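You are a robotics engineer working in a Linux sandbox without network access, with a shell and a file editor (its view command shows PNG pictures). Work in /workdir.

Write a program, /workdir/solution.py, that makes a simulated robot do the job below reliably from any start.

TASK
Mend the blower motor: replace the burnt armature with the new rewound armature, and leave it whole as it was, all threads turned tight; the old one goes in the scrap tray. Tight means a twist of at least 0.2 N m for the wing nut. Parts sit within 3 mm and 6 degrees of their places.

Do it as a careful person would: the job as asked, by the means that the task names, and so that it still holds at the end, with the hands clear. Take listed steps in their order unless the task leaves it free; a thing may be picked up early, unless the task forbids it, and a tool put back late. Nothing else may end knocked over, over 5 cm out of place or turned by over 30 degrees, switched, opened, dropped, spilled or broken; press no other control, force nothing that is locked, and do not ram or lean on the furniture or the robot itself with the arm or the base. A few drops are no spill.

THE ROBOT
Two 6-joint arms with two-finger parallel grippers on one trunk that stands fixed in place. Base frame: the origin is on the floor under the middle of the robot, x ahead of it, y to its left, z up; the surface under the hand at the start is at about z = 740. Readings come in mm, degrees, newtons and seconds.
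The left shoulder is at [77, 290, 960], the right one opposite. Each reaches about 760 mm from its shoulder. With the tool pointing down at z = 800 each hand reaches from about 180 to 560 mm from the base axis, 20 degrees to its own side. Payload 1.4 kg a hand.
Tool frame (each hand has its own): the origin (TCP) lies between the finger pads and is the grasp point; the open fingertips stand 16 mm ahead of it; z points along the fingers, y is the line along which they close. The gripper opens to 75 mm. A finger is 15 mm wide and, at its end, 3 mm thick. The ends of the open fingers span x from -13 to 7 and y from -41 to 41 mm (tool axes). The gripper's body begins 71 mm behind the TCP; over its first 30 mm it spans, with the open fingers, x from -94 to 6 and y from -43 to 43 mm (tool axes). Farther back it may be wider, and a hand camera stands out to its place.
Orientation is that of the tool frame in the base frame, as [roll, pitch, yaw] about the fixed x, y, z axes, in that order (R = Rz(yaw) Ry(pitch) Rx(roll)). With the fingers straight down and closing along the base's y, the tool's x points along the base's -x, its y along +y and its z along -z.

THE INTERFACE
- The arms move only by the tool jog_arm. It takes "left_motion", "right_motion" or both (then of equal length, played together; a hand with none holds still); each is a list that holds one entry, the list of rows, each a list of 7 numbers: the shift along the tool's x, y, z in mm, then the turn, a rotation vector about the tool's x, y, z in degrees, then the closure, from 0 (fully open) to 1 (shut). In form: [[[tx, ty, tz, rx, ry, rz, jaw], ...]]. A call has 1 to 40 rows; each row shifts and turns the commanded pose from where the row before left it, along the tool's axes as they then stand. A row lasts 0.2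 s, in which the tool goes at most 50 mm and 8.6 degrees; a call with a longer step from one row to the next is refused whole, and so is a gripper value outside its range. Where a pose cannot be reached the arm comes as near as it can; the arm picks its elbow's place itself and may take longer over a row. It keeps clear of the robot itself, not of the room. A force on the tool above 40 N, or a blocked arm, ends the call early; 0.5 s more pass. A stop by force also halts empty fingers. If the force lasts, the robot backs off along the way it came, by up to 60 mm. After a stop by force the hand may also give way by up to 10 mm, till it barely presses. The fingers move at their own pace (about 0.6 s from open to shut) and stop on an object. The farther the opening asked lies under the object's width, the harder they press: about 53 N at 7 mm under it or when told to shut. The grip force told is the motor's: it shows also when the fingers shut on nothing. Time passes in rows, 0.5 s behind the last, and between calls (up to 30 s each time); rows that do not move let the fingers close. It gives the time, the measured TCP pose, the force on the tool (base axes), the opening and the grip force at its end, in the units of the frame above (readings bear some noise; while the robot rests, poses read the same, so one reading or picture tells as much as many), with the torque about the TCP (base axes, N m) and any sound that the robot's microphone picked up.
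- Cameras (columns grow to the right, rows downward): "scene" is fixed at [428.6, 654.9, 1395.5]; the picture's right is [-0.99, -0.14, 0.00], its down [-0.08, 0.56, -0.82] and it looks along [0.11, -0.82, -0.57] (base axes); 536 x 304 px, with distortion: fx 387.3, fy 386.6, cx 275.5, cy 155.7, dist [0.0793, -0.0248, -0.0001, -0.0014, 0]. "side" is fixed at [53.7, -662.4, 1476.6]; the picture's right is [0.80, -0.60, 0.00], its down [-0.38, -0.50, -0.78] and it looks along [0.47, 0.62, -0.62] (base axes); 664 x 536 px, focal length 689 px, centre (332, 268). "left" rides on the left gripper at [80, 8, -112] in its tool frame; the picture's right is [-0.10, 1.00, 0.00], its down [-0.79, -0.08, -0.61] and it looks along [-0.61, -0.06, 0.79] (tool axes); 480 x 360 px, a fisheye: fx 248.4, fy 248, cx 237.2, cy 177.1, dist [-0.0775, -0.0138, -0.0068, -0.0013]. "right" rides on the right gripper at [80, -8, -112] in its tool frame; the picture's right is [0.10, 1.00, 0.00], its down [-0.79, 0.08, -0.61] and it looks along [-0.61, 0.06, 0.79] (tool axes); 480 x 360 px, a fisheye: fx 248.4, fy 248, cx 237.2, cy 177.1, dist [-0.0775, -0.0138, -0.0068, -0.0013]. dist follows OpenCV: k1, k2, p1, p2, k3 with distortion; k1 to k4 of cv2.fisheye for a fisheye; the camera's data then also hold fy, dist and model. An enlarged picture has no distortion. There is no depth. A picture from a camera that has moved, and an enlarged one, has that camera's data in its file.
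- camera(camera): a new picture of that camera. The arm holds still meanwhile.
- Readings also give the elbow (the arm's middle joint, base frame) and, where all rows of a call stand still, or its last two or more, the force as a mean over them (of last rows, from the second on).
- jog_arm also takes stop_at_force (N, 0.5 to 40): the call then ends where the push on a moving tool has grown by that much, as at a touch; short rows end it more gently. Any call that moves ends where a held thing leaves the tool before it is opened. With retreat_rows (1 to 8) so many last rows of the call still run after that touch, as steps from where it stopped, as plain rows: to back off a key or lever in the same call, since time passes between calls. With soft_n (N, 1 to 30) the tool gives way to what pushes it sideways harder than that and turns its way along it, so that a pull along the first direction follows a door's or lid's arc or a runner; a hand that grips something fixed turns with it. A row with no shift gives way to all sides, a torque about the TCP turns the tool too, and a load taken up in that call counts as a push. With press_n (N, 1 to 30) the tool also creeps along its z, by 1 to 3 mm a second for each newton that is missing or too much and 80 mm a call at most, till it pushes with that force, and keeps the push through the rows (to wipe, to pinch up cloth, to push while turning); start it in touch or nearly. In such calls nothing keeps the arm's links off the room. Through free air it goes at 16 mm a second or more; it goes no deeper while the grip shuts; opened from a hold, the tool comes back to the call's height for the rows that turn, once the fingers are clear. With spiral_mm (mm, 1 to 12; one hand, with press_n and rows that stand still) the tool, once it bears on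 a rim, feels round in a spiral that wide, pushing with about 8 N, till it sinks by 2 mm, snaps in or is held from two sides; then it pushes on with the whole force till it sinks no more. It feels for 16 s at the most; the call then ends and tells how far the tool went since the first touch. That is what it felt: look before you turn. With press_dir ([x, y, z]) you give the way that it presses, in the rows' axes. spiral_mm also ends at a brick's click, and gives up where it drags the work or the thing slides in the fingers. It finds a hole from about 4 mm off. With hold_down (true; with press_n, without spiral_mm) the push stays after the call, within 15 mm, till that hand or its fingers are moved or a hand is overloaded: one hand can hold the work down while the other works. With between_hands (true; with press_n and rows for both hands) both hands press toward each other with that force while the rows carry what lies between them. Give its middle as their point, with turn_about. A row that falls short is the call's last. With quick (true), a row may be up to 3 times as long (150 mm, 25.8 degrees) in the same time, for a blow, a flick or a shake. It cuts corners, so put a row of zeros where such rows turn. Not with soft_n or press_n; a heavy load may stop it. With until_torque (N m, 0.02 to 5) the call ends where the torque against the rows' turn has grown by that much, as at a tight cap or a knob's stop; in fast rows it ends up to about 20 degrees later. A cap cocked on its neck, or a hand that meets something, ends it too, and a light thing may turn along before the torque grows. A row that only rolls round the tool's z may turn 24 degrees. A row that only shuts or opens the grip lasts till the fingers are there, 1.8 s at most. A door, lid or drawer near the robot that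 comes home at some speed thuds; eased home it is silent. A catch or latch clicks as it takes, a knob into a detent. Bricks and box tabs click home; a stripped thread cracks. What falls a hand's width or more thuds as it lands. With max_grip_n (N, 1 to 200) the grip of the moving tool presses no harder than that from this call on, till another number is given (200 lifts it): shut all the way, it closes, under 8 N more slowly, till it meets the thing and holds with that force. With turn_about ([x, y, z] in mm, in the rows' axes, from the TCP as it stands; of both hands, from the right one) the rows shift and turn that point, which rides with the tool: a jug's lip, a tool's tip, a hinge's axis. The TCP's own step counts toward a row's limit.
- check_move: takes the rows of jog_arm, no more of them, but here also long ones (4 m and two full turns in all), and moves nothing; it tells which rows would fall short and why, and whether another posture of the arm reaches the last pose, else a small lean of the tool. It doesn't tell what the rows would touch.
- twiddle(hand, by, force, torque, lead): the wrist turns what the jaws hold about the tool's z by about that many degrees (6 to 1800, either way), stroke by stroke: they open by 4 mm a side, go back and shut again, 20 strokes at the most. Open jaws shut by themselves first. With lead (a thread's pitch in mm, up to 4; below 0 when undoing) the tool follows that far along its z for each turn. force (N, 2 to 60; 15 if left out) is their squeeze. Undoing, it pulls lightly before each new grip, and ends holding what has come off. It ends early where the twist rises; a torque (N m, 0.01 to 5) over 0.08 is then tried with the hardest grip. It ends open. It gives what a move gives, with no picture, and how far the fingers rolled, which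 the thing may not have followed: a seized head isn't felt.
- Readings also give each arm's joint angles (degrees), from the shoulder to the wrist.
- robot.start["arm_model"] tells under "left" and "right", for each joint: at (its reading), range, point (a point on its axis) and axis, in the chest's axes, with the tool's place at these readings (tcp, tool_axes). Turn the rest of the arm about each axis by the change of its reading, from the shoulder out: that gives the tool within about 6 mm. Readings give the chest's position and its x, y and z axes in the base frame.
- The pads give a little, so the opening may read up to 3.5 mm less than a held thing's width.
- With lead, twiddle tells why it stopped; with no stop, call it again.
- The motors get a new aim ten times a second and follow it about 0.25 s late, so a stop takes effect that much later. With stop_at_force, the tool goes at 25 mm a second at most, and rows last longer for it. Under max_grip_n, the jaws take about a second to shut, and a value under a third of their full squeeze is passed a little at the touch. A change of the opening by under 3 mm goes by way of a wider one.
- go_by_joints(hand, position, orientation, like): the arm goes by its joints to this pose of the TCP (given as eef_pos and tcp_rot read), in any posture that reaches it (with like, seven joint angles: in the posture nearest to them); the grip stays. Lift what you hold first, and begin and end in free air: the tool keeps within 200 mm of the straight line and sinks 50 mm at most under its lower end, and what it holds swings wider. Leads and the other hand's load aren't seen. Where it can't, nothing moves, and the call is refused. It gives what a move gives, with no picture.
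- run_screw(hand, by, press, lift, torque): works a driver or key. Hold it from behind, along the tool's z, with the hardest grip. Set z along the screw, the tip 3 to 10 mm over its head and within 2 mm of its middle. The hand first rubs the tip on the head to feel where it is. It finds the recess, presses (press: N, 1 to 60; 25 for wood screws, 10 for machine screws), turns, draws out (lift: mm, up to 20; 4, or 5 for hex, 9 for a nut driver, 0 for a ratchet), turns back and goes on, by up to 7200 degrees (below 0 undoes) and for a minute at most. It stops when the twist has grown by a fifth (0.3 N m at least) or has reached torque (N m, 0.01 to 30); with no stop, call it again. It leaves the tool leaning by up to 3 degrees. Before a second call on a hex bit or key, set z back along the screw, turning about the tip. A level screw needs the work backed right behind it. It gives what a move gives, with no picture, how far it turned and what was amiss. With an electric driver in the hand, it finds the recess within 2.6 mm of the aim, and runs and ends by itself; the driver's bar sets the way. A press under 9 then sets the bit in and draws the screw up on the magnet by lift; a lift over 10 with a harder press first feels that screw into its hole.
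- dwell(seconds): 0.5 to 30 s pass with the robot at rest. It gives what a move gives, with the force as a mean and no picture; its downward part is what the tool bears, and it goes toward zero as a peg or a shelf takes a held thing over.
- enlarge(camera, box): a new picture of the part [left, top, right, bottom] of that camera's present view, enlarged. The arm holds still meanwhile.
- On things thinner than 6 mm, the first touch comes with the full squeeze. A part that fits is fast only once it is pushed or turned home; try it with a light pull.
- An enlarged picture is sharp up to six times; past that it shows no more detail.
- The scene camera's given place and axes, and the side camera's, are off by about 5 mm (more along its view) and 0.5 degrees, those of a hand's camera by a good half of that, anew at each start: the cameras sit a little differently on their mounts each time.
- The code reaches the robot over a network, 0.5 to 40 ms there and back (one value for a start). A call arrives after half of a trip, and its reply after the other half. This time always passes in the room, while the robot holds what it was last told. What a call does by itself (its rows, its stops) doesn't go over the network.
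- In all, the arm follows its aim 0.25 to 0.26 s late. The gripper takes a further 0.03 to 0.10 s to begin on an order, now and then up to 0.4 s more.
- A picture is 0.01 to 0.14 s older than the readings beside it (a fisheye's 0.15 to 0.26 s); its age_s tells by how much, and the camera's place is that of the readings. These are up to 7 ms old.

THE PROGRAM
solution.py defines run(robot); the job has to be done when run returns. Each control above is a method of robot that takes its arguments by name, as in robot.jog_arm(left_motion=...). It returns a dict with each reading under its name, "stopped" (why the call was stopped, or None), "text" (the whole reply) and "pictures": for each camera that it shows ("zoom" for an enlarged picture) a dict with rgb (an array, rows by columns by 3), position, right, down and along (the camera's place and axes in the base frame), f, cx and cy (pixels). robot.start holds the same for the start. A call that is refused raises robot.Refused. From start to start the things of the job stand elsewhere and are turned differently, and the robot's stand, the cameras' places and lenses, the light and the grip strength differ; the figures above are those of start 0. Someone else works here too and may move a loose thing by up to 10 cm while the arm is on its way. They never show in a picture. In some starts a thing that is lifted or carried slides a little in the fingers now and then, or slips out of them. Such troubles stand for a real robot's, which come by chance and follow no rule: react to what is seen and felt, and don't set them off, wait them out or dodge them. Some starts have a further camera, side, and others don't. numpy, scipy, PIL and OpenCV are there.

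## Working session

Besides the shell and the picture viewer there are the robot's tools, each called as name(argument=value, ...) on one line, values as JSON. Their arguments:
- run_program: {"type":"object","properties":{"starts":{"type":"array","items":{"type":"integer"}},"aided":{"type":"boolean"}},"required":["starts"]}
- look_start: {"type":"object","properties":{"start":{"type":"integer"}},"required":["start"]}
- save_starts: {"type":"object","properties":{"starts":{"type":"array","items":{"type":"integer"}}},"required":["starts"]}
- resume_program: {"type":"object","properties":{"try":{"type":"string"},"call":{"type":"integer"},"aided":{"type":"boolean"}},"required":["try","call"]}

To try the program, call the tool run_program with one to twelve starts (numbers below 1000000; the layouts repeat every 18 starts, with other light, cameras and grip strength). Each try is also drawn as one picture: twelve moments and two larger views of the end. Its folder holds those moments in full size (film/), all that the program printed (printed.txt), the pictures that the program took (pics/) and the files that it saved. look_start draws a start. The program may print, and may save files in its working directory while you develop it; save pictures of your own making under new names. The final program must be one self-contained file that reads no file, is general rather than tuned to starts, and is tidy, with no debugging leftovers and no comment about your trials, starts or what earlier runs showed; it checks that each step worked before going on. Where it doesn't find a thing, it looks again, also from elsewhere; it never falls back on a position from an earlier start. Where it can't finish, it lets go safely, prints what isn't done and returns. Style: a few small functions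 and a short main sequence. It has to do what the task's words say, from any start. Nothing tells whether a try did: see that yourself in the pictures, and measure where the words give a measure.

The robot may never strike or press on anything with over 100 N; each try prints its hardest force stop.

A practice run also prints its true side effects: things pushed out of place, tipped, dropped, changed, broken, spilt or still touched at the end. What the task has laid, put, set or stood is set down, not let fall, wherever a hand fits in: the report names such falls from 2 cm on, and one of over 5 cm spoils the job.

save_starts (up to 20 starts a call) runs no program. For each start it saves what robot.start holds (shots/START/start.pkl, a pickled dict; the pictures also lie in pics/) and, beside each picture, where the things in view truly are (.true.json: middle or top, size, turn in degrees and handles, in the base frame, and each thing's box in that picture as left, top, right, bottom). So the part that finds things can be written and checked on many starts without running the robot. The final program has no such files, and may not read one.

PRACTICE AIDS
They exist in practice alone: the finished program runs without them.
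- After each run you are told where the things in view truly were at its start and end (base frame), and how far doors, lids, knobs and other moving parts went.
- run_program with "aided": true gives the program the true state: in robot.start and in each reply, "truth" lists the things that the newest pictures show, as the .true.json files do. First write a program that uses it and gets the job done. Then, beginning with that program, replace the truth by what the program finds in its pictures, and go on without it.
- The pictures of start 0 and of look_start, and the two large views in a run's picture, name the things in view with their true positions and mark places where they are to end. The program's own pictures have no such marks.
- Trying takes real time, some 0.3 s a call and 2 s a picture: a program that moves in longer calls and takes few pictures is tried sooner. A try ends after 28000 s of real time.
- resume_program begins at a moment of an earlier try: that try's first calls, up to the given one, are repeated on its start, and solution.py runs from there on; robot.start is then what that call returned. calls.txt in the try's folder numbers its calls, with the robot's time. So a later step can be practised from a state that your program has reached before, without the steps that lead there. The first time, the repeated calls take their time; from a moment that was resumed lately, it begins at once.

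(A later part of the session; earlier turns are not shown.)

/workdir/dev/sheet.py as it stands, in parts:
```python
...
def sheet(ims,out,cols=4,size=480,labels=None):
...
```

```bash
cd /workdir && cat src/h_nuts.py src/i_job.py; cat build.sh dev/dbg.py dev/final.py dev/x16.py dev/blob.sh dev/lg.sh; ls dev runs
```

```text
# ---------------------------------------------------------------- the wing nuts

PITCH, FREE_Z = 1.0, 104.9
TIGHT = .48  # N m as the wrist reads it, its own friction included


class Wrench:
    """Turns a nut on its stud stroke by stroke, gripping its wing tips or, a quarter turn on, its hub."""

    def __init__(self, bench, nut):
        self.bench, self.nut, self.tips = bench, nut, True
        self.stud = frame((0, SIDES[bench.nuts.index(nut)] * STUD_Y, 0))
        yaws, options = np.arange(-240, 241, 5.), []
        for arm in bench.arms:
            for self.lean in range(5, 41, 5):
                tools = self.tool(yaws, np.array([[NUT_Z], [STUD_TOP + 25]]), True)
                ease = arm.solve(tools)[1].min(0)
                ease[ease > 0] *= bench.room(tools[0, ease > 0], 45, but=[nut]) > 0
                for sweep in (90, 180):
                    least = minimum_filter1d(ease, sweep // 5 + 3, mode="constant")
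                    if least.max() > 4:
                        merit = min(least.max(), 12) + sweep / 5 - self.lean / 2
                        options.append((merit, arm, self.lean, sweep, yaws[least.argmax()]))
        if not options:
            raise Trouble("no arm can turn the wing nut")
        _, self.arm, self.lean, self.sweep, self.middle = max(options, key=lambda option: option[0])
        engage(bench, self.arm)
        note("wrench", self.arm.side, self.lean, self.sweep, self.middle, round(_ - self.sweep / 5 + self.lean / 2))

    def tool(self, yaw, height, tips):
        point = np.multiply.outer(np.maximum(height, NUT_Z + 3) + TIP_Z if tips else height + HUB_Z, (0, 0, 1))
        pad = TIP_PAD if tips else HUB_PAD
        return self.bench.motor.pose @ self.stud @ pointing(point, yaw, self.lean) @ frame(np.negative(pad))

    @property
    def height(self):
        return self.nut.place[2, 3]

    @property
    def yaw(self):
        return self.middle + (heading(inv(self.bench.motor.pose) @ self.arm.pose) - self.middle) % 360 - 180

    def swing(self, end, gripping, step=15, **options):
        """Roll the hand round the stud: along the thread when gripping, else in an arch that clears the bridge."""
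        start = self.yaw
        share = np.linspace(0, 1, int(abs(end - start) / (step + .5)) + 2)[1:]
        rise = share * (end - start) * PITCH / 360 if gripping else np.minimum(4, 12 * (1 - share))
        tools = up(rise) @ self.tool(start + share * (end - start), self.height, self.tips)
        self.arm.follow(self.arm.trace(tools), free=not gripping, quick=step > 8, **options)

    def next_grip(self, way):
        """The yaw of the grip that allows the longest stroke this way round, and whether it is on the tips."""
        end = self.middle + way * self.sweep / 2
        across = heading(self.nut.place) + 90
        yaw = end - way * (self.sweep + 4 - (way * (across - end) + 4) % self.sweep)
        return yaw, abs((yaw - across + 90) % 180 - 90) < 45

    def come(self, way):
        """Bring the open hand over the nut and down round it."""
        yaw = self.next_grip(way)[0]
        self.arm.grip(45)
        self.bench.travel(self.arm, self.tool(yaw, self.height, True) @ BACK)
        see(self.bench, self.arm, self.nut)
        self.arm.follow(self.arm.line(up(8) @ self.tool(yaw, self.height, True), 10))
        see(self.bench, self.arm, self.nut)

    def grasp(self, way, look):
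        arm = self.arm
        yaw, self.tips = self.next_grip(way)
        self.swing(yaw, False)
        if look:
            see(self.bench, arm, self.nut)
        for higher in (0, 1.5, .5):
            tool = up(higher) @ self.tool(yaw, self.height, self.tips)
            arm.settle(tool, 2 if self.tips else 1.3)
            arm.grip(0)
            if abs(arm.opening - (30.5 if self.tips else 12.3)) < 1.5:
                return
            state(arm, f"bad grasp {yaw:.0f} {self.tips} z {self.height:.2f}", tool)
            arm.grip(45)
            see(self.bench, arm, self.nut)
        raise Trouble("missed the wing nut")

    def turn(self, by, **options):
        """Turn the gripped nut; tells how far it went."""
        before = self.yaw
        self.swing(before + by, True, **options)
        went = self.yaw - before
        height = max(self.height + PITCH * went / 360, NUT_Z)
        self.nut.place = self.stud @ up(height) @ spin(heading(self.nut.place) + went)
        return went

    def stroke(self, way, **options):
        return self.turn(self.middle + way * self.sweep / 2 - self.yaw, **options)

    def comes_off(self):
        """Pull lightly, and tell whether the nut came along."""
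        arm, before = self.arm, self.arm.pose
        arm.follow(arm.line(up(13) @ before, 4), free=False, relax=False)
        state(arm, "pull", before)
        if (arm.pose - before)[2, 3] > 5:
            self.nut.place, self.nut.base, self.nut.hold, arm.load = inv(before) @ self.nut.pose, arm, BY_WINGS, self.nut
            return True
        arm.send([arm.holding(arm.q)])
        return False


def unscrew(bench, nut):
    """Ends with the nut lifted in a hand."""
    wrench = Wrench(bench, nut)
    wrench.come(1)
    for count in range(60):
        wrench.grasp(1, look=count % 4 == 1)
        wrench.stroke(1)
        if wrench.tips and wrench.height > FREE_Z - .45 and wrench.comes_off():
            check_hold(bench, wrench.arm)
            return
        wrench.arm.grip(45)
    raise Trouble("a wing nut does not come off")


def start_nut(wrench):
    """Take a nut from the table, set it on its stud and give it a first turn."""
    bench, arm, nut = wrench.bench, wrench.arm, wrench.nut
    grip = grips((0, 0, TIP_Z), TIP_PAD, [90], [wrench.lean])
    yaws = wrench.middle + wrench.sweep / 2 - np.arange(0, wrench.sweep - 59, 15)
    on_stud = inv(bench.motor.pose) @ wrench.tool(yaws, FREE_Z, True) @ inv(grip)
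    places = np.vstack(on_stud @ HALF_TURNS[:, None])
    take(bench, nut, bench.motor.pose @ places, [arm], [BY_WINGS._replace(grips=grip)])
    place = lower(bench, arm, bench.motor, places, hover=6, slack=1.2)
    nut.place, nut.base, arm.load = place, bench.motor, None
    wrench.stroke(-1)
    arm.grip(45)


def tighten(wrench):
    """Run a nut down its stud until the wrist feels the twist."""
    arm, end = wrench.arm, wrench.middle - wrench.sweep / 2
    for count in range(60):
        wrench.grasp(-1, look=count % 4 == 0)
        if wrench.height > NUT_Z + .65 + wrench.sweep / 360:
            wrench.stroke(-1)
        twists = [0]
        while wrench.yaw > end + 3 and min(twists[-2:]) < TIGHT:
            wrench.turn(-min(np.clip((TIGHT - twists[-1]) * 45, 6, 20), wrench.yaw - end + 3), step=5, relax=False)
            twists.append(arm.twist)
        note("twists", np.array(twists), round(wrench.height, 2))
        arm.grip(45)
        if min(twists[-2:]) >= TIGHT:
            arm.follow(arm.line(arm.pose @ BACK, 10))
            see(wrench.bench, arm, wrench.nut)
            if wrench.height > NUT_Z + 1:
                raise Trouble("a wing nut jams before it is down")
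            return
    raise Trouble("a wing nut does not get tight")


# ---------------------------------------------------------------- the job

IN_TRAY = resting(ARMATURE, lying(range(50, 131, 20), (80, 60, -60, -80)), 4)


def take_off(bench, thing):
    """Take a wing nut or the bridge off the motor and set it aside."""
    if thing.base is bench.motor and thing.shape is NUT:
        unscrew(bench, thing)
    if thing.base:
        set_aside(bench, thing)


def scrap(bench, old):
    """Lay the burnt armature in the tray, and see that it lies there."""
    tray = bench.tray
    while old.base or (abs(apply(inv(tray.pose), old.middle[None])) > (45, 70, 35)).any():
        arm = take(bench, old, tray.pose @ IN_TRAY)
        lower(bench, arm, tray, IN_TRAY)
        old.vanish()
        let_go(arm)
        take_stock(bench)
    old.put(old.pose, tray)


def put_in(bench, thing):
    """Seat the new armature or the bridge in the motor."""
    places = thing.seat @ HANDLING[thing.shape].alike
    arm = take(bench, thing, bench.motor.pose @ places)
    thing.place, thing.base = lower(bench, arm, bench.motor, places, hover=37, slack=4), bench.motor
    let_go(arm)
    see(bench, arm, thing)
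    if norm(gap(thing.seat, thing.place)[:3]) > 2.5 or thing.place[2, 2] < np.cos(np.radians(5)):
        raise Trouble(f"the {thing.name} is not home")


def screw_on(bench, nut):
    wrench = Wrench(bench, nut)
    if nut.base is bench.motor:
        wrench.come(-1)
    else:
        start_nut(wrench)
    tighten(wrench)


def start_afresh(bench):
    """Free the fingers of whatever they do not carry, and look over the table."""
    for arm in bench.arms:
        if not arm.load and arm.opening < 35:
            arm.grip(arm.opening + 25)
    take_stock(bench)


def attempt(bench, step, *arguments):
    """Tells whether the step worked."""
    try:
        step(bench, *arguments)
        return True
    except (Trouble, bench.Refused, np.linalg.LinAlgError) as trouble:
        print(f"Trouble: {trouble}.")
        note("TROUBLE", len(CALLS), trouble)
        dump(bench, f"trouble{len(CALLS)}.pkl")
        return False


def persist(bench, step, thing):
    return any(attempt(bench, start_afresh) and attempt(bench, step, thing) for _ in range(6))


def withdraw(bench, arm):
    """Set down what the hand still holds, and take it clear of the work."""
    if arm.load:
        set_aside(bench, arm.load)
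    park(bench, arm)


def mend(bench, first=0):
    steps = [("take off the first wing nut", take_off, bench.nuts[0]),
             ("take off the second wing nut", take_off, bench.nuts[1]),
             ("take off the bridge", take_off, bench.bridge),
             ("put the burnt armature in the scrap tray", scrap, bench.old),
             ("put in the new armature", put_in, bench.new),
             ("put the bridge back", put_in, bench.bridge),
             ("tighten the first wing nut", screw_on, bench.nuts[0]),
             ("tighten the second wing nut", screw_on, bench.nuts[1])][first:]
    while steps and persist(bench, *steps[0][1:]):
        steps.pop(0)
        dump(bench, f"step{8 - len(steps)}.pkl")
    print("Not done: " + "; ".join(name for name, *_ in steps) + "." if steps else "The motor is mended.")
    for arm in bench.arms:
        any(attempt(bench, withdraw, arm) for _ in range(3))
#!/bin/sh
cat src/[a-z]_*.py dev/dbg.py "$@" > solution.py && python3 -m py_compile solution.py


import pickle, time, os, sys
np.set_printoptions(precision=2, suppress=True, linewidth=170)
def draw(picture, things, scale=1.5, hide=()):
    im=cv2.resize(np.ascontiguousarray(picture.rgb[:,:,::-1]),None,fx=scale,fy=scale,interpolation=cv2.INTER_CUBIC)
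    for k,t in enumerate(things):
        if (t.shape.stuff=="vague").all(): continue
        uv=(picture.outline(t.shape,t.pose,[o for o in list(things)+list(hide) if o is not t],3)[1]+.5)*scale-.5
        for p in uv: cv2.circle(im,(int(p[0]*8),int(p[1]*8)),5,[(0,255,0),(255,0,255),(255,255,0),(0,0,255),(0,255,255)][k%5],-1,cv2.LINE_AA,3)
    return im
LOG=open("log.txt","w") if os.path.exists("solution.py") and not os.path.exists("src") else None
def say(*a):
    print(*a,file=LOG,flush=True)
COUNT=[0]
def snap(tag,picture,things,hide=()):
    COUNT[0]+=1; cv2.imwrite(f"v{COUNT[0]:03d}_{tag}.jpg",draw(picture,things,1.25,hide))
def state(A,tag="",T=None):
    r=A.reply; h=A.side
    say(f"#{len(CALLS)} {r['t']:.0f}s",tag,"at",A.pose[:3,3],"" if T is None else gap(T,A.pose),"F",r[h+"_force"],"M",r[h+"_ft_torque"],"o",A.opening,r[h+"_grasp_force"],"q",A.q.round(0).astype(int),"b",A.bias)
def truth(robot):
    t=robot.start["truth"]; t=t["things"] if isinstance(t,dict) else t
    return {x["name"]:x for x in t}

CALLS=[]
class Spy:
    def __init__(s,robot):
        s.r=robot; s.start=robot.start; s.Refused=robot.Refused; s.f=open("calls.pkl","wb")
        pickle.dump({**s.start,"pictures":{k:{**p,"rgb":np.shape(p["rgb"])} for k,p in s.start.get("pictures",{}).items()}},open("start0.pkl","wb"))
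    def __getattr__(s,name):
        def call(**kw):
            r=getattr(s.r,name)(**kw); CALLS.append(name)
            pickle.dump((name,kw,{k:v for k,v in r.items() if k!="pictures"}),s.f); s.f.flush()
            odd=[l for l in r["text"].split("\n") if not l.startswith(("t:","left_","right_","chest ","left joints allow","right joints allow","truth")) and "stops so far" not in l]
            if odd and name not in ("enlarge","camera","check_move"): say("   !!",len(CALLS),name,odd)
            return r
        return call
note=say
def aided_start(robot,bench):
    t=truth(robot); M=frame((*t["brush bridge"]["centre"][:2],TABLE))
    bench.stand(bench.motor,M); bench.stand(bench.rest,M@frame((-2,-220,0))); bench.stand(bench.tray,M@frame((18,-420,0)))
    c=t["rewound armature"]["centre"]; bench.stand(bench.new,frame((c[0],c[1],c[2]-56)))
def dump(bench,name="bench.pkl"):
    owners=bench.arms+bench.things
    d={"cov":bench.cov,"calls":len(CALLS),"working":bench.working and bench.arms.index(bench.working),"arms":[{k:getattr(a,k) for k in ("errors","command","bias","jaw","weight","mount","mount_fit","looked_from")}|{"load":a.load and owners.index(a.load)} for a in bench.arms],
       "things":[(t.place,t.base and owners.index(t.base)) for t in bench.things]}
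    pickle.dump(d,open(name,"wb")); say("DUMP",name,len(CALLS))
def restore(bench,blob):
    d=pickle.loads(blob); owners=bench.arms+bench.things; bench.cov=d["cov"]; bench.working=None if d["working"] is None else bench.arms[d["working"]]
    for a,v in zip(bench.arms,d["arms"]):
        for k,x in v.items(): setattr(a,k,x)
        if a.load is not None: a.load=owners[a.load]
    for t,(p,b) in zip(bench.things,d["things"]): t.place=p; t.base=None if b is None else owners[b]
def resumed(robot):
    now=robot.start; start=pickle.loads(START)
    for p in start["pictures"].values(): p["rgb"]=np.zeros(p["rgb"],np.uint8)
    robot=Spy(robot); robot.start=start; bench=Bench(robot); restore(bench,BLOB)
    r=robot.dwell(seconds=.5); CALLS.extend([0]*pickle.loads(BLOB)["calls"])
    for a in bench.arms: a.read(r)
    return bench
def keep(tag,picture,name=""):
    COUNT[0]+=1; cv2.imwrite(f"v{COUNT[0]:03d}_{tag}_{name.replace(' ','_')}.jpg",picture.rgb[::-1,::-1,::-1])
if LOG:
    _fit=fit; FITS=open("fits.pkl","wb"); LASTPIC=[None]
    NAMES={id(v):k for k,v in dict(STATOR=STATOR,BRIDGE=BRIDGE,NUT=NUT,ARMATURE=ARMATURE,REST=REST,TRAY=TRAY,PALM=PALM).items()}
    def fit(picture,shape,pose,others,cov,pivot):
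        out=_fit(picture,shape,pose,others,cov,pivot)
        name=lambda s:NAMES.get(id(s)) or int(round(2*s.corners[0][1]*-1+.6))
        pic=None if picture is LASTPIC[0] else (cv2.imencode(".png",picture.rgb)[1],picture.focal,picture.centre); LASTPIC[0]=picture
        pickle.dump(dict(call=len(CALLS),pic=pic,eye=picture.eye,shape=name(shape),pose=pose,others=[(name(o.shape),o.pose) for o in others],cov=cov,pivot=pivot,step=out[0],score=out[1],who=sys._getframe(1).f_code.co_name+"<"+sys._getframe(2).f_code.co_name),FITS); FITS.flush()
        return out
"""Build the final solution.py from src: no debugging lines."""
import glob,re,ast,collections
s=''.join(open(f).read() for f in sorted(glob.glob('/workdir/src/[a-z]_*.py')))
s=re.sub(r'^ *(self\.steady or )?(note|snap|state|dump|keep)\(.*\n','',s,flags=re.M)
assert 'def mend(bench, first=0):\n' in s and '])][first:]' in s
s=s.replace('def mend(bench, first=0):\n','def run(robot):\n    bench = Bench(robot)\n').replace('])][first:]','])]')
open('/workdir/solution.py','w').write(s)
t=ast.parse(s); used=collections.Counter(n.id for n in ast.walk(t) if isinstance(n,ast.Name) and isinstance(n.ctx,ast.Load))
used.update(n.attr for n in ast.walk(t) if isinstance(n,ast.Attribute) and isinstance(n.ctx,ast.Load))
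defs={n.name for n in ast.walk(t) if isinstance(n,(ast.FunctionDef,ast.ClassDef))}|{n.id for n in ast.walk(t) if isinstance(n,ast.Name) and isinstance(n.ctx,ast.Store)}|{n.attr for n in ast.walk(t) if isinstance(n,ast.Attribute) and isinstance(n.ctx,ast.Store)}|{a.asname or a.name for n in ast.walk(t) if isinstance(n,(ast.Import,ast.ImportFrom)) for a in n.names}
print('unused',[d for d in defs if not used[d] and d not in('run','__init__','_')])
import builtins
args={a.arg for n in ast.walk(t) if isinstance(n,ast.arguments) for a in n.args+n.kwonlyargs+[x for x in (n.vararg,n.kwarg) if x]}|{n.name for n in ast.walk(t) if isinstance(n,ast.ExceptHandler)}
print('undefined',{n.id for n in ast.walk(t) if isinstance(n,ast.Name)}-defs-args-set(dir(builtins)))
for f in ast.walk(t):
    if isinstance(f,ast.FunctionDef):
        load={n.id for n in ast.walk(f) if isinstance(n,ast.Name) and isinstance(n.ctx,ast.Load)}
        dead=({n.id for n in ast.walk(f) if isinstance(n,ast.Name) and isinstance(n.ctx,ast.Store)}|{a.arg for a in f.args.args})-load-{'_','self'}
        if dead: print('dead in',f.name,dead)
L=s.split('\n'); print(len(L),'lines; over 125:',[(i+1,len(l)) for i,l in enumerate(L) if len(l)>125])

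def run(robot):
    mend(Bench(Spy(robot)))
#!/bin/sh
# blob.sh run name [run that has the start] -> dev/blob.py
python3 -c "
import base64,sys,pickle,os,numpy as np
f='runs/${3:-$1}/start0.pkl'
if os.path.exists(f): s=open(f,'rb').read()
else:
    s=pickle.load(open('shots/%s/start.pkl'%'$1'.split('start')[1],'rb'))
    for p in s['pictures'].values(): p['rgb']=np.shape(p['rgb'])
    s=pickle.dumps(s)
print('\nimport base64\nBLOB=base64.b64decode(%r)\nSTART=base64.b64decode(%r)'%(base64.b64encode(open('runs/$1/$2.pkl','rb').read()),base64.b64encode(s)))" > dev/blob.py
grep "DUMP $2" runs/$1/log.txt
#!/bin/sh
sed 's/ q \[.*//; s/  */ /g; s/\[ /[/g; s/ \]/]/g' runs/$1/log.txt | sed -E 's/^(sight.*\] [0-9.]+) \[.*/\1/'
dev:
all.sh
an3.py
base.py
blob.py
blob.sh
bundle.py
cl.py
col.py
dbg.py
dry.py
drysum.py
ed.py
err1.py
err2.py
err3.py
err4.py
err5.py
final.py
fing0.py
fing1.py
fric.py
geo0.py
geo1.py
geo2.py
geo3.py
h1.py
kin.py
lg.sh
lying.py
nutplan.py
off.py
p1.py
replay.py
sheet.py
slides.py
stiff.py
stiff2.py
stiff3.py
sv.py
t1.py
t2.py
topple.py
vis0.py
x1.py
x10.py
x11.py
x12.py
x13.py
x14.py
x15.py
x16.py
x17.py
x18.py
x19.py
x2.py
x20.py
x3.py
x4.py
x5.py
x6.py
x7.py
x8.py
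x9.py

runs:
002_start0
003_start0
004_start0
006_start0
007_start0
008_start1
008_start13
008_start2
008_start3
009_start0
010_start0
011_start0
012_start0
012_start1
012_start2
012_start3
013_start0
014_start0
014_start3
015_start0
015_start3
016_start0
016_start3
017_start3
018_start0
018_start3
019_start0
019_start1
019_start10
019_start11
019_start2
019_start3
019_start4
019_start5
019_start6
019_start7
019_start8
019_start9
020_start0
020_start1
020_start3
020_start8
021_start0
021_start1
021_start3
021_start8
022_start0
023_start0
024_start0
025_start0
025_start1
025_start3
025_start7
026_start1
026_start3
027_start3
028_start0
028_start1
028_start15
028_start7
028_start8
028_start9
029_start0
029_start1
029_start15
029_start7
029_start8
029_start9
030_start7
031_start0
031_start1
031_start10
031_start14
031_start15
031_start16
031_start4
031_start7
031_start8
031_start9
032_start11
032_start2
032_start5
032_start7
032_start8
032_start9
033_start18
033_start19
033_start20
033_start21
033_start22
033_start23
033_start24
033_start25
033_start26
033_start27
033_start28
033_start29
034_start19
034_start21
034_start23
034_start24
034_start25
034_start30
034_start31
034_start32
034_start33
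034_start34
034_start35
034_start36
035_start39
035_start40
035_start42
035_start46
035_start49
035_start52
036_start46
037_start46
038_start48
038_start51
038_start54
038_start55
038_start57
038_start64
039_start0
040_start55
040_start57
040_start64
040_start66
040_start70
040_start73
041_start70
042_start70
043_start70
044_start70
044_start75
044_start80
044_start83
044_start84
044_start88
045_start84
046_start70
047_start70
048_start70
049_start70
050_start100
050_start103
050_start104
050_start105
050_start90
050_start91
050_start92
050_start94
050_start95
050_start96
050_start97
050_start99
```

```bash
cd /workdir && for r in 94 95 100; do echo == $r; cat runs/050_start$r/printed.txt | head -20; grep -n "TROUBLE" runs/050_start$r/log.txt | head -4; done; for r in 90 91 92 96 97 99 103 104 105; do echo == $r; cat runs/050_start$r/printed.txt | head; done; cat dev/topple.py dev/dry.py dev/all.sh dev/off.py
```

```text
== 94
Trouble: missed the wing nut.
Trouble: the wing nut is not where it was.
Trouble: the brush bridge slipped out.
Trouble: cannot find the brush bridge.
Trouble: cannot find the brush bridge.
Trouble: cannot find the brush bridge.
Trouble: cannot find the brush bridge.
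Trouble: cannot find the brush bridge.
Not done: put the bridge back; tighten the first wing nut; tighten the second wing nut.
72:TROUBLE 131 missed the wing nut
86:TROUBLE 150 the wing nut is not where it was
285:TROUBLE 501 the brush bridge slipped out
359:TROUBLE 597 cannot find the brush bridge
== 95
Trouble: the wing nut does not go home.
Trouble: the brush bridge slipped out.
Trouble: cannot find the brush bridge.
Trouble: cannot find the brush bridge.
Trouble: cannot see how the brush bridge sits in the hand.
Trouble: the brush bridge does not go home.
Trouble: the brush bridge does not go home.
Trouble: the brush bridge does not go home.
Trouble: the brush bridge does not go home.
Trouble: the brush bridge does not go home.
Not done: put the bridge back; tighten the first wing nut; tighten the second wing nut.
Trouble: cannot see how the brush bridge sits in the hand.
Trouble: cannot see how the brush bridge sits in the hand.
Trouble: cannot see how the brush bridge sits in the hand.
46:TROUBLE 97 the wing nut does not go home
113:TROUBLE 228 the brush bridge slipped out
189:TROUBLE 330 cannot find the brush bridge
263:TROUBLE 430 cannot find the brush bridge
== 100
Trouble: the wing nut slipped out.
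Trouble: the brush bridge slipped out.
Trouble: the brush bridge slipped out.
Trouble: cannot find the brush bridge.
Trouble: cannot find the brush bridge.
Trouble: cannot find the brush bridge.
Trouble: cannot find the brush bridge.
Not done: put the bridge back; tighten the first wing nut; tighten the second wing nut.
87:TROUBLE 198 the wing nut slipped out
223:TROUBLE 353 the brush bridge slipped out
252:TROUBLE 385 the brush bridge slipped out
323:TROUBLE 477 cannot find the brush bridge
== 90
Trouble: the right arm cannot follow a path.
The motor is mended.
== 91
The motor is mended.
== 92
Trouble: the wing nut is not where it was.
The motor is mended.
== 96
The motor is mended.
== 97
Trouble: the right arm cannot follow a path.
Trouble: the new armature slipped out.
solution.py:311: RuntimeWarning: overflow encountered in square
  near = 1 / (1 + (picture.edge_distances[way, pixels[..., 1], pixels[..., 0]] / blur) ** 2)
Trouble: the wing nut is not where it was.
The motor is mended.
== 99
Trouble: missed the wing nut.
Trouble: the right arm cannot follow a path.
Trouble: the left arm stopped in row 5 (left hand): the held thing left the tool; the commanded pose is now the measured one.
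The motor is mended.
== 103
Trouble: the brush bridge slipped out.
The motor is mended.
== 104
Trouble: missed the wing nut.
Trouble: the wing nut is not where it was.
The motor is mended.
== 105
The motor is mended.
import sys
exec(open('dev/off.py').read())
def note(*a): pass
rng=np.random.default_rng(1); tot=dict(direct=0,aside=0,stuck=0,none=0)
for n in map(int,sys.argv[1:]):
    r=Fake(n); t=true_things(n); b=Bench(r); M=frame((*t["brush bridge"]["centre"][:2],TABLE)); c=t["rewound armature"]["centre"]
    b.stand(b.motor,M); b.stand(b.rest,M@frame((-2,-220,0))); b.stand(b.tray,M@frame((18,-420,0))); b.stand(b.new,frame((c[0],c[1],c[2]-56)))
    for th in b.nuts+[b.bridge]: b.stand(th,bare_spot(b,th)@resting(th.shape,np.eye(4)))
    b.old.put(NOWHERE); res=[]
    for k in range(6):
        while 1:
            yaw=rng.uniform(0,360); P=frame((c[0],c[1],0))@spin(yaw)@frame((50,rng.normal()*30,0))@resting(ARMATURE,frame(turn=(0,90,0)),TABLE)
            if b.clearance(apply(P,ARMATURE.surface),b.new)>0: break
        b.stand(b.new,P); T=M@b.new.seat@AROUND
        if plan(b,b.new,T): k='direct'
        else:
            A=bare_spot(b,b.new)@resting(ARMATURE,HANDLING[ARMATURE].aside[0])
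            if not plan(b,b.new,A): k='none'
            else:
                b.stand(b.new,bare_spot(b,b.new)@resting(ARMATURE,frame(turn=(0,90,0)))); k='aside' if plan(b,b.new,T) else 'stuck'
        tot[k]+=1; res.append((round(yaw),k))
    print(n,M[:2,3],c[:2],res,flush=True)
print(tot)
"""Kinematic dry run: python dev/dry.py main.py layouts..."""
import sys
exec(open('dev/off.py').read())
exec(compile(open(sys.argv[1]).read(),sys.argv[1],'exec'))
VERB=os.environ.get('V','plan,wrench').split(',')
def say(*a):
    if 'all' in VERB or str(a[0]).strip() in VERB: print('   ',*a)
note=say
def snap(*a,**k): pass
def dump(*a,**k): pass
def state(A,tag="",T=None): say("state",tag,A.pose[:3,3],A.q.round())
Spy=lambda r:r
def fit(picture,shape,pose,others,cov,pivot): return np.zeros(6),.9,np.diag([100.]*6)
class P: eye=None
class Reply(dict): pass
def look(s,points,margin=0):
    p=P(); p.eye=s.pose@s.mount; N['pics']+=1; return p
Arm.look=look
def follow(s,path,jaw=None,free=True,relax=True,**o):
    b=BENCH[0]; N['calls']+=1; N['rows']+=len(path)+4.5
    held=[t for t in b.things if t.place is not None and norm(t.middle-s.pose[:3,3])<45 and s.opening<35 and not s.load]
    q=path[-1]
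    if s.load and s.load.base is s and not relax and o=={}: q=s.trace(up(6)@s.true(q))
    s.twist=.5 if o.get("quick") is False and min(b.nuts,key=lambda n:norm(n.middle-s.pose[:3,3])).place[2,3]<NUT_Z+.05 else 0
    s.q=q
    if jaw is not None: s.grip(jaw)
def send(s,c,jaw=None,**o):
    N['calls']+=1; N['rows']+=4
    if jaw is None: return
    s.jaw=s.opening=jaw
    if jaw==0:
        ds=np.linspace(35,0,141)
        for t in BENCH[0].others():
            pts=apply(inv(t.pose)@s.pose,np.array([[(x,d,z) for x in (-4,0,4) for z in (0,4,8,12,15)] for d in ds]))
            hit=t.shape.distance(pts).min(1)<=0
            if hit.any(): s.opening=max(s.opening,2*ds[hit.argmax()]-.8)
Arm.follow=follow; Arm.send=send
BENCH=[None]; init=Bench.__init__
def binit(s,r): init(s,r); BENCH[0]=s
Bench.__init__=binit
def spot(bench,arm,thing):
    t=TRUE[0]; M=frame((*t["brush bridge"]["centre"][:2],TABLE)); c=t["rewound armature"]["centre"]
    bench.stand(thing,{"motor":M,"rest":M@frame((-2,-220,0)),"scrap tray":M@frame((18,-420,0)),"new armature":frame((c[0],c[1],c[2]-56)),
      "burnt armature":M@frame((18,-420,0))@resting(ARMATURE,tilted(90)[0],4)}[thing.name])
TRUE=[0]
def spot_in_motor(*a): pass
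def in_view(*a): return True
import traceback
for n in map(int,sys.argv[2:]):
    r=Fake(n); r.start['truth']=list(true_things(n).values()); TRUE[0]=true_things(n); N=dict(pics=0,calls=0,rows=0); t0=time.time(); print(n)
    try: run(r)
    except Exception as e: print('  FAILED',repr(e),[(f.name,f.lineno) for f in traceback.extract_tb(e.__traceback__)][1:])
    print('   ',N,round(time.time()-t0),'s')
#!/bin/sh
export PYTHONPATH=$PYTHONPATH:dev OMP_NUM_THREADS=1 OPENBLAS_NUM_THREADS=1
python3 dev/dry.py dev/x16.py 0 1 2 3 4 5 6 7 8 > /tmp/dryA.txt 2>&1 &
python3 dev/dry.py dev/x16.py 9 10 11 12 13 14 15 16 17 > /tmp/dryB.txt 2>&1
wait; cat /tmp/dryA.txt /tmp/dryB.txt > /tmp/dry.txt
import glob,json,pickle,sys
for f in sorted(glob.glob('src/[a-z]_*.py'))+['dev/dbg.py']: exec(compile(open(f).read(),f,'exec'))
from sheet import sheet
class Fake:
    class Refused(Exception): pass
    def __init__(s,n): s.start=pickle.load(open(f'shots/{n}/start.pkl','rb'))
def eye_of(d):
    E=frame(d['position']); E[:3,:3]=Rotation.from_matrix(np.array([d['right'],d['down'],d['along']]).T).as_matrix(); return E
def loadpic(f,eye=None):
    d=json.load(open(f[:-4]+'.json')); d['rgb']=cv2.imread(f)[:,:,::-1].copy()
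    return Picture(d,eye_of(d))
def true_things(n):
    out={}
    for f in glob.glob(f'shots/{n}/pics/*.true.json'):
        for t in json.load(open(f))['things']: out[t['name']]=t
    return out
def calls(run):
    f=open(f'runs/{run}/calls.pkl','rb'); out=[]
    while 1:
        try: out.append(pickle.load(f))
        except EOFError: return out
def fits(run):
    f=open(f'runs/{run}/fits.pkl','rb'); sh=lambda n: globals()[n] if isinstance(n,str) else fingers(n)
    while 1:
        try: d=pickle.load(f)
        except EOFError: return
        if d['pic']: png,fo,c=d['pic']; pic=Picture(dict(rgb=cv2.imdecode(png,1),f=fo,cx=c[0]+.5,cy=c[1]+.5),None)
        import copy; d['pic']=copy.copy(pic); d['pic'].eye=d['eye']; d['name']=d['shape']; d['shape']=sh(d['shape']); d['others']=[Thing('',sh(n),p) for n,p in d['others']]
        yield d
def revive(run,name):
    st=pickle.load(open(f'runs/{run}/start0.pkl','rb'))
    for p in st['pictures'].values(): p['rgb']=np.zeros(p['rgb'],np.uint8)
    class R: start=st; Refused=Fake.Refused
    b=Bench(R); blob=open(f'runs/{run}/{name}.pkl','rb').read(); restore(b,blob)
    r=[c[2] for c in calls(run)[:pickle.loads(blob)['calls']] if c[0]!='enlarge'][-1]
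    for a in b.arms: a.read(r)
    return b
```

```bash
cd /workdir && ls runs/050_start94 | head -80; ls runs/050_start94 | wc -l; nproc; free -g; df -h . | tail -1
```

```text
calls.pkl
calls.txt
film
film.png
fits.pkl
log.txt
pics
printed.txt
solution.py
start0.pkl
step1.pkl
step2.pkl
step3.pkl
step4.pkl
step5.pkl
trouble131.pkl
trouble150.pkl
trouble501.pkl
trouble597.pkl
trouble691.pkl
trouble784.pkl
trouble877.pkl
trouble970.pkl
v001_wide_motor.jpg
v002_spot.jpg
v003_wide_scrap_tray.jpg
v004_spot.jpg
v005_wide_rest.jpg
v006_spot.jpg
v007_wide_new_armature.jpg
v008_spot.jpg
v009_wide_scrap_tray.jpg
v010_spot.jpg
v011_wide_new_armature.jpg
v012_spot.jpg
v013_wide_scrap_tray.jpg
v014_spot.jpg
v015_wide_scrap_tray.jpg
v016_spot.jpg
v017_refine.jpg
v018_refine.jpg
v019_refine.jpg
v020_refine.jpg
v021_refine.jpg
v022_refine.jpg
v023_refine.jpg
v024_refine.jpg
v025_refine.jpg
v026_refine.jpg
v027_refine.jpg
v028_refine.jpg
v029_refine.jpg
v030_refine.jpg
v031_refine.jpg
v032_refine.jpg
v033_refine.jpg
v034_refine.jpg
v035_refine.jpg
v036_refine.jpg
v037_refine.jpg
v038_refine.jpg
v039_refine.jpg
v040_refine.jpg
v041_refine.jpg
v042_refine.jpg
v043_refine.jpg
v044_refine.jpg
v045_wide_wing_nut.jpg
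v046_spot.jpg
v047_refine.jpg
v048_refine.jpg
v049_refine.jpg
v050_refine.jpg
v051_refine.jpg
v052_refine.jpg
v053_refine.jpg
v054_refine.jpg
v055_refine.jpg
v056_refine.jpg
v057_refine.jpg
242
2
               total        used        free      shared  buff/cache   available
Mem:               3           0           3           0           0           3
Swap:              0           0           0
/dev/vda        252G  7.3G   74G   9% /
```

```bash
cd /workdir && ls runs/050_start94 | grep -n "wide_brush" | head -10; ls runs/050_start95 | grep "wide_brush" | head; ls runs/050_start100 | grep "wide_brush" | head; sh dev/lg.sh 050_start94 | sed -n 275,305p; cat dev/sheet.py dev/ed.py
```

```text
94:v071_wide_brush_bridge.jpg
99:v076_wide_brush_bridge.jpg
103:v080_wide_brush_bridge.jpg
108:v085_wide_brush_bridge.jpg
110:v087_wide_brush_bridge.jpg
115:v092_wide_brush_bridge.jpg
119:v096_wide_brush_bridge.jpg
122:v099_wide_brush_bridge.jpg
124:v101_wide_brush_bridge.jpg
128:v105_wide_brush_bridge.jpg
v029_wide_brush_bridge.jpg
v033_wide_brush_bridge.jpg
v037_wide_brush_bridge.jpg
v041_wide_brush_bridge.jpg
v043_wide_brush_bridge.jpg
v047_wide_brush_bridge.jpg
v051_wide_brush_bridge.jpg
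v055_wide_brush_bridge.jpg
v057_wide_brush_bridge.jpg
v061_wide_brush_bridge.jpg
v049_wide_brush_bridge.jpg
v055_wide_brush_bridge.jpg
v059_wide_brush_bridge.jpg
v062_wide_brush_bridge.jpg
v068_wide_brush_bridge.jpg
v070_wide_brush_bridge.jpg
v075_wide_brush_bridge.jpg
v078_wide_brush_bridge.jpg
v082_wide_brush_bridge.jpg
v084_wide_brush_bridge.jpg
sight brush bridge [-0.8 -0.53 2.04 0.05 0.45 0.09] 0.89
sight brush bridge [0.14 0.47 -0.07 -0.13 0.13 0.05] 0.83
#495 822s at grip at [328.51 12.52 766.15] [-0.5 -0.58 0.84 -0.15 -0.21 -0.03] F [-0.5, 0.2, -0.3] M [0.03, -0.04, 0.02] o 48.3 0.1
#496 823s shut at [328.51 12.44 766.27] [-0.51 -0.66 0.97 -0.12 -0.24 -0.03] F [0.6, -1.1, -0.5] M [0.01, 0.0, 0.01] o 28.6 58.7
#497 826s lifted at [326.64 14.56 782.4] [-1.86 2.12 -3.87 0.66 0.52 -0.06] F [0.1, -0.2, -1.5] M [0.04, 0.0, -0.02] o 28.6 58.9
refine brush bridge [-1.58 -0.18 0.89 0.35 0.08 0.07] 0.76 place [2.57 0.25 8.42 -116.35 -116.26 21.35]
lower brush bridge tool z [-0. -0.35 -0.94] y [1. 0.01 -0.01] axis [0. 0. 1.]
travel left [493.93 74.74 905.49] level [900. 900.] spare 0.4 [11.31 18.7]
 !! 500 jog_arm ['stopped in row 10 (left hand): the held thing left the tool; the commanded pose is now the measured one']
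#501 831s STOPPED stopped in row 10 (left hand): the held thing left the tool; the commanded pose is now the measured one at [327.46 14.65 877.12] F [1.2, 0.3, 0.6] M [0.01, 0.01, 0.02] o 0.0 28.1
TROUBLE 501 the brush bridge slipped out
DUMP trouble501.pkl 501
travel left [380. 90. 990.] level [891. 891.] spare 20.0 [40. 40.]
sight motor [0.9 0.79 -1.43 0.06 -0.32 0.] 0.86
sight rest [0.16 0.15 -0.02 -0.06 0.05 -0.02] 0.91
sight wing nut [0.29 0.25 -0.61 -0.06 -0.05 -0.01] 0.82
sight wing nut [0.01 0.26 -0.32 -0.03 -0.02 -0.1] 0.85
refine brush bridge [-1.11 4.39 -13.94 1.07 -2.66 3.57] 0.22 place [0. 0. 94. 0. 0. 0.]
hunches brush bridge [[336, 48], [348, 116], [348, 184]] [0.11 0.15 0.16]
 turns [(0, 0.15), (1, 0.13), (5, 0.11), (6, 0.11), (2, 0.1)] in view True 1
 turns [(6, 0.18), (7, 0.14), (11, 0.14), (10, 0.13), (4, 0.12)] in view False -1
 turns [(3, 0.38), (6, 0.35), (5, 0.34), (4, 0.33), (7, 0.24)] in view True 40
travel left [270. 300. 1020.] level [988. 988.] spare 20.0 [40. 40.]
travel right [380. -90. 990.] level [990. 990.] spare 20.0 [40. 40.]
sight motor [-0.53 0.41 0.62 -0.19 0.09 0.04] 0.86
sight scrap tray [-0.24 -0.17 -0.51 0.09 -0.11 0.1] 0.8
sight rest [0.25 -0.06 -0.13 -0.02 0.06 0.01] 0.9
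sight wing nut [0.17 0.25 0.16 0.02 -0. -0.07] 0.95
sight wing nut [-0.13 0.02 0.03 -0.05 0. -0.05] 0.94
refine brush bridge [0.14 -0.67 -5.76 0.87 -1.33 -4.67] 0.25 place [0. 0. 94. 0. 0. 0.]
hunches brush bridge [[348, 112], [348, 180]] [0.15 0.13]
import cv2,numpy as np,sys,glob
def sheet(ims,out,cols=4,size=480,labels=None):
    cells=[]
    for i,im in enumerate(ims):
        lab=labels[i] if labels else None
        if isinstance(im,str):
            lab=lab or im.split('/')[-1][:-4]; im=cv2.imread(im)
        k=size/max(im.shape[:2]); im=cv2.resize(im,None,fx=k,fy=k,interpolation=cv2.INTER_AREA if k<1 else cv2.INTER_CUBIC)
        c=np.zeros((size,size,3),np.uint8); c[:im.shape[0],:im.shape[1]]=im[:size,:size]
        if lab: cv2.putText(c,str(lab),(3,14),0,.5,(0,255,255),1)
        cells.append(c)
    while len(cells)%cols: cells.append(np.zeros((size,size,3),np.uint8))
    cv2.imwrite(out,np.vstack([np.hstack(cells[i:i+cols]) for i in range(0,len(cells),cols)]))
if __name__=='__main__':
    d=sys.argv[1]; cols=int(sys.argv[2]); size=int(sys.argv[3])
    fs=[f for n in sys.argv[4:] for f in sorted(glob.glob(f'{d}/pics/{int(n):03d}_*.png'))]
    sheet(fs,'my/a.png',cols,size)
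import re
def sub(f,a,b,n=1):
    f='/workdir/src/'+f if '/' not in f else f
    s=open(f).read(); assert a in s,(f,a); open(f,'w').write(s.replace(a,b) if n==0 else s.replace(a,b,n))
def cut(f,name,new=''):
    """Replace a top-level function or a method by new text."""
    f='/workdir/src/'+f if '/' not in f else f; s=open(f).read()
    m=re.search(r'^( *)def '+name+r'\(.*?(?=^\1\S|^\S|\Z)',s,flags=re.S|re.M); assert m,name
    body=m.group(0); tail=body[len(body.rstrip('\n')):]
    open(f,'w').write(s[:m.start()]+(new.strip('\n')+tail if new else '')+s[m.end():])
```

```bash
cd /workdir && export PYTHONPATH=$PYTHONPATH:dev && python3 -c "
from sheet import sheet
import glob
f=[*sorted(glob.glob('runs/050_start94/*wide_brush*'))[:2],*sorted(glob.glob('runs/050_start95/*wide_brush*'))[:2],*sorted(glob.glob('runs/050_start100/*wide_brush*'))[1:3]]
sheet(f,'my/a.png',3,520)"
```

```text
(no output)
```

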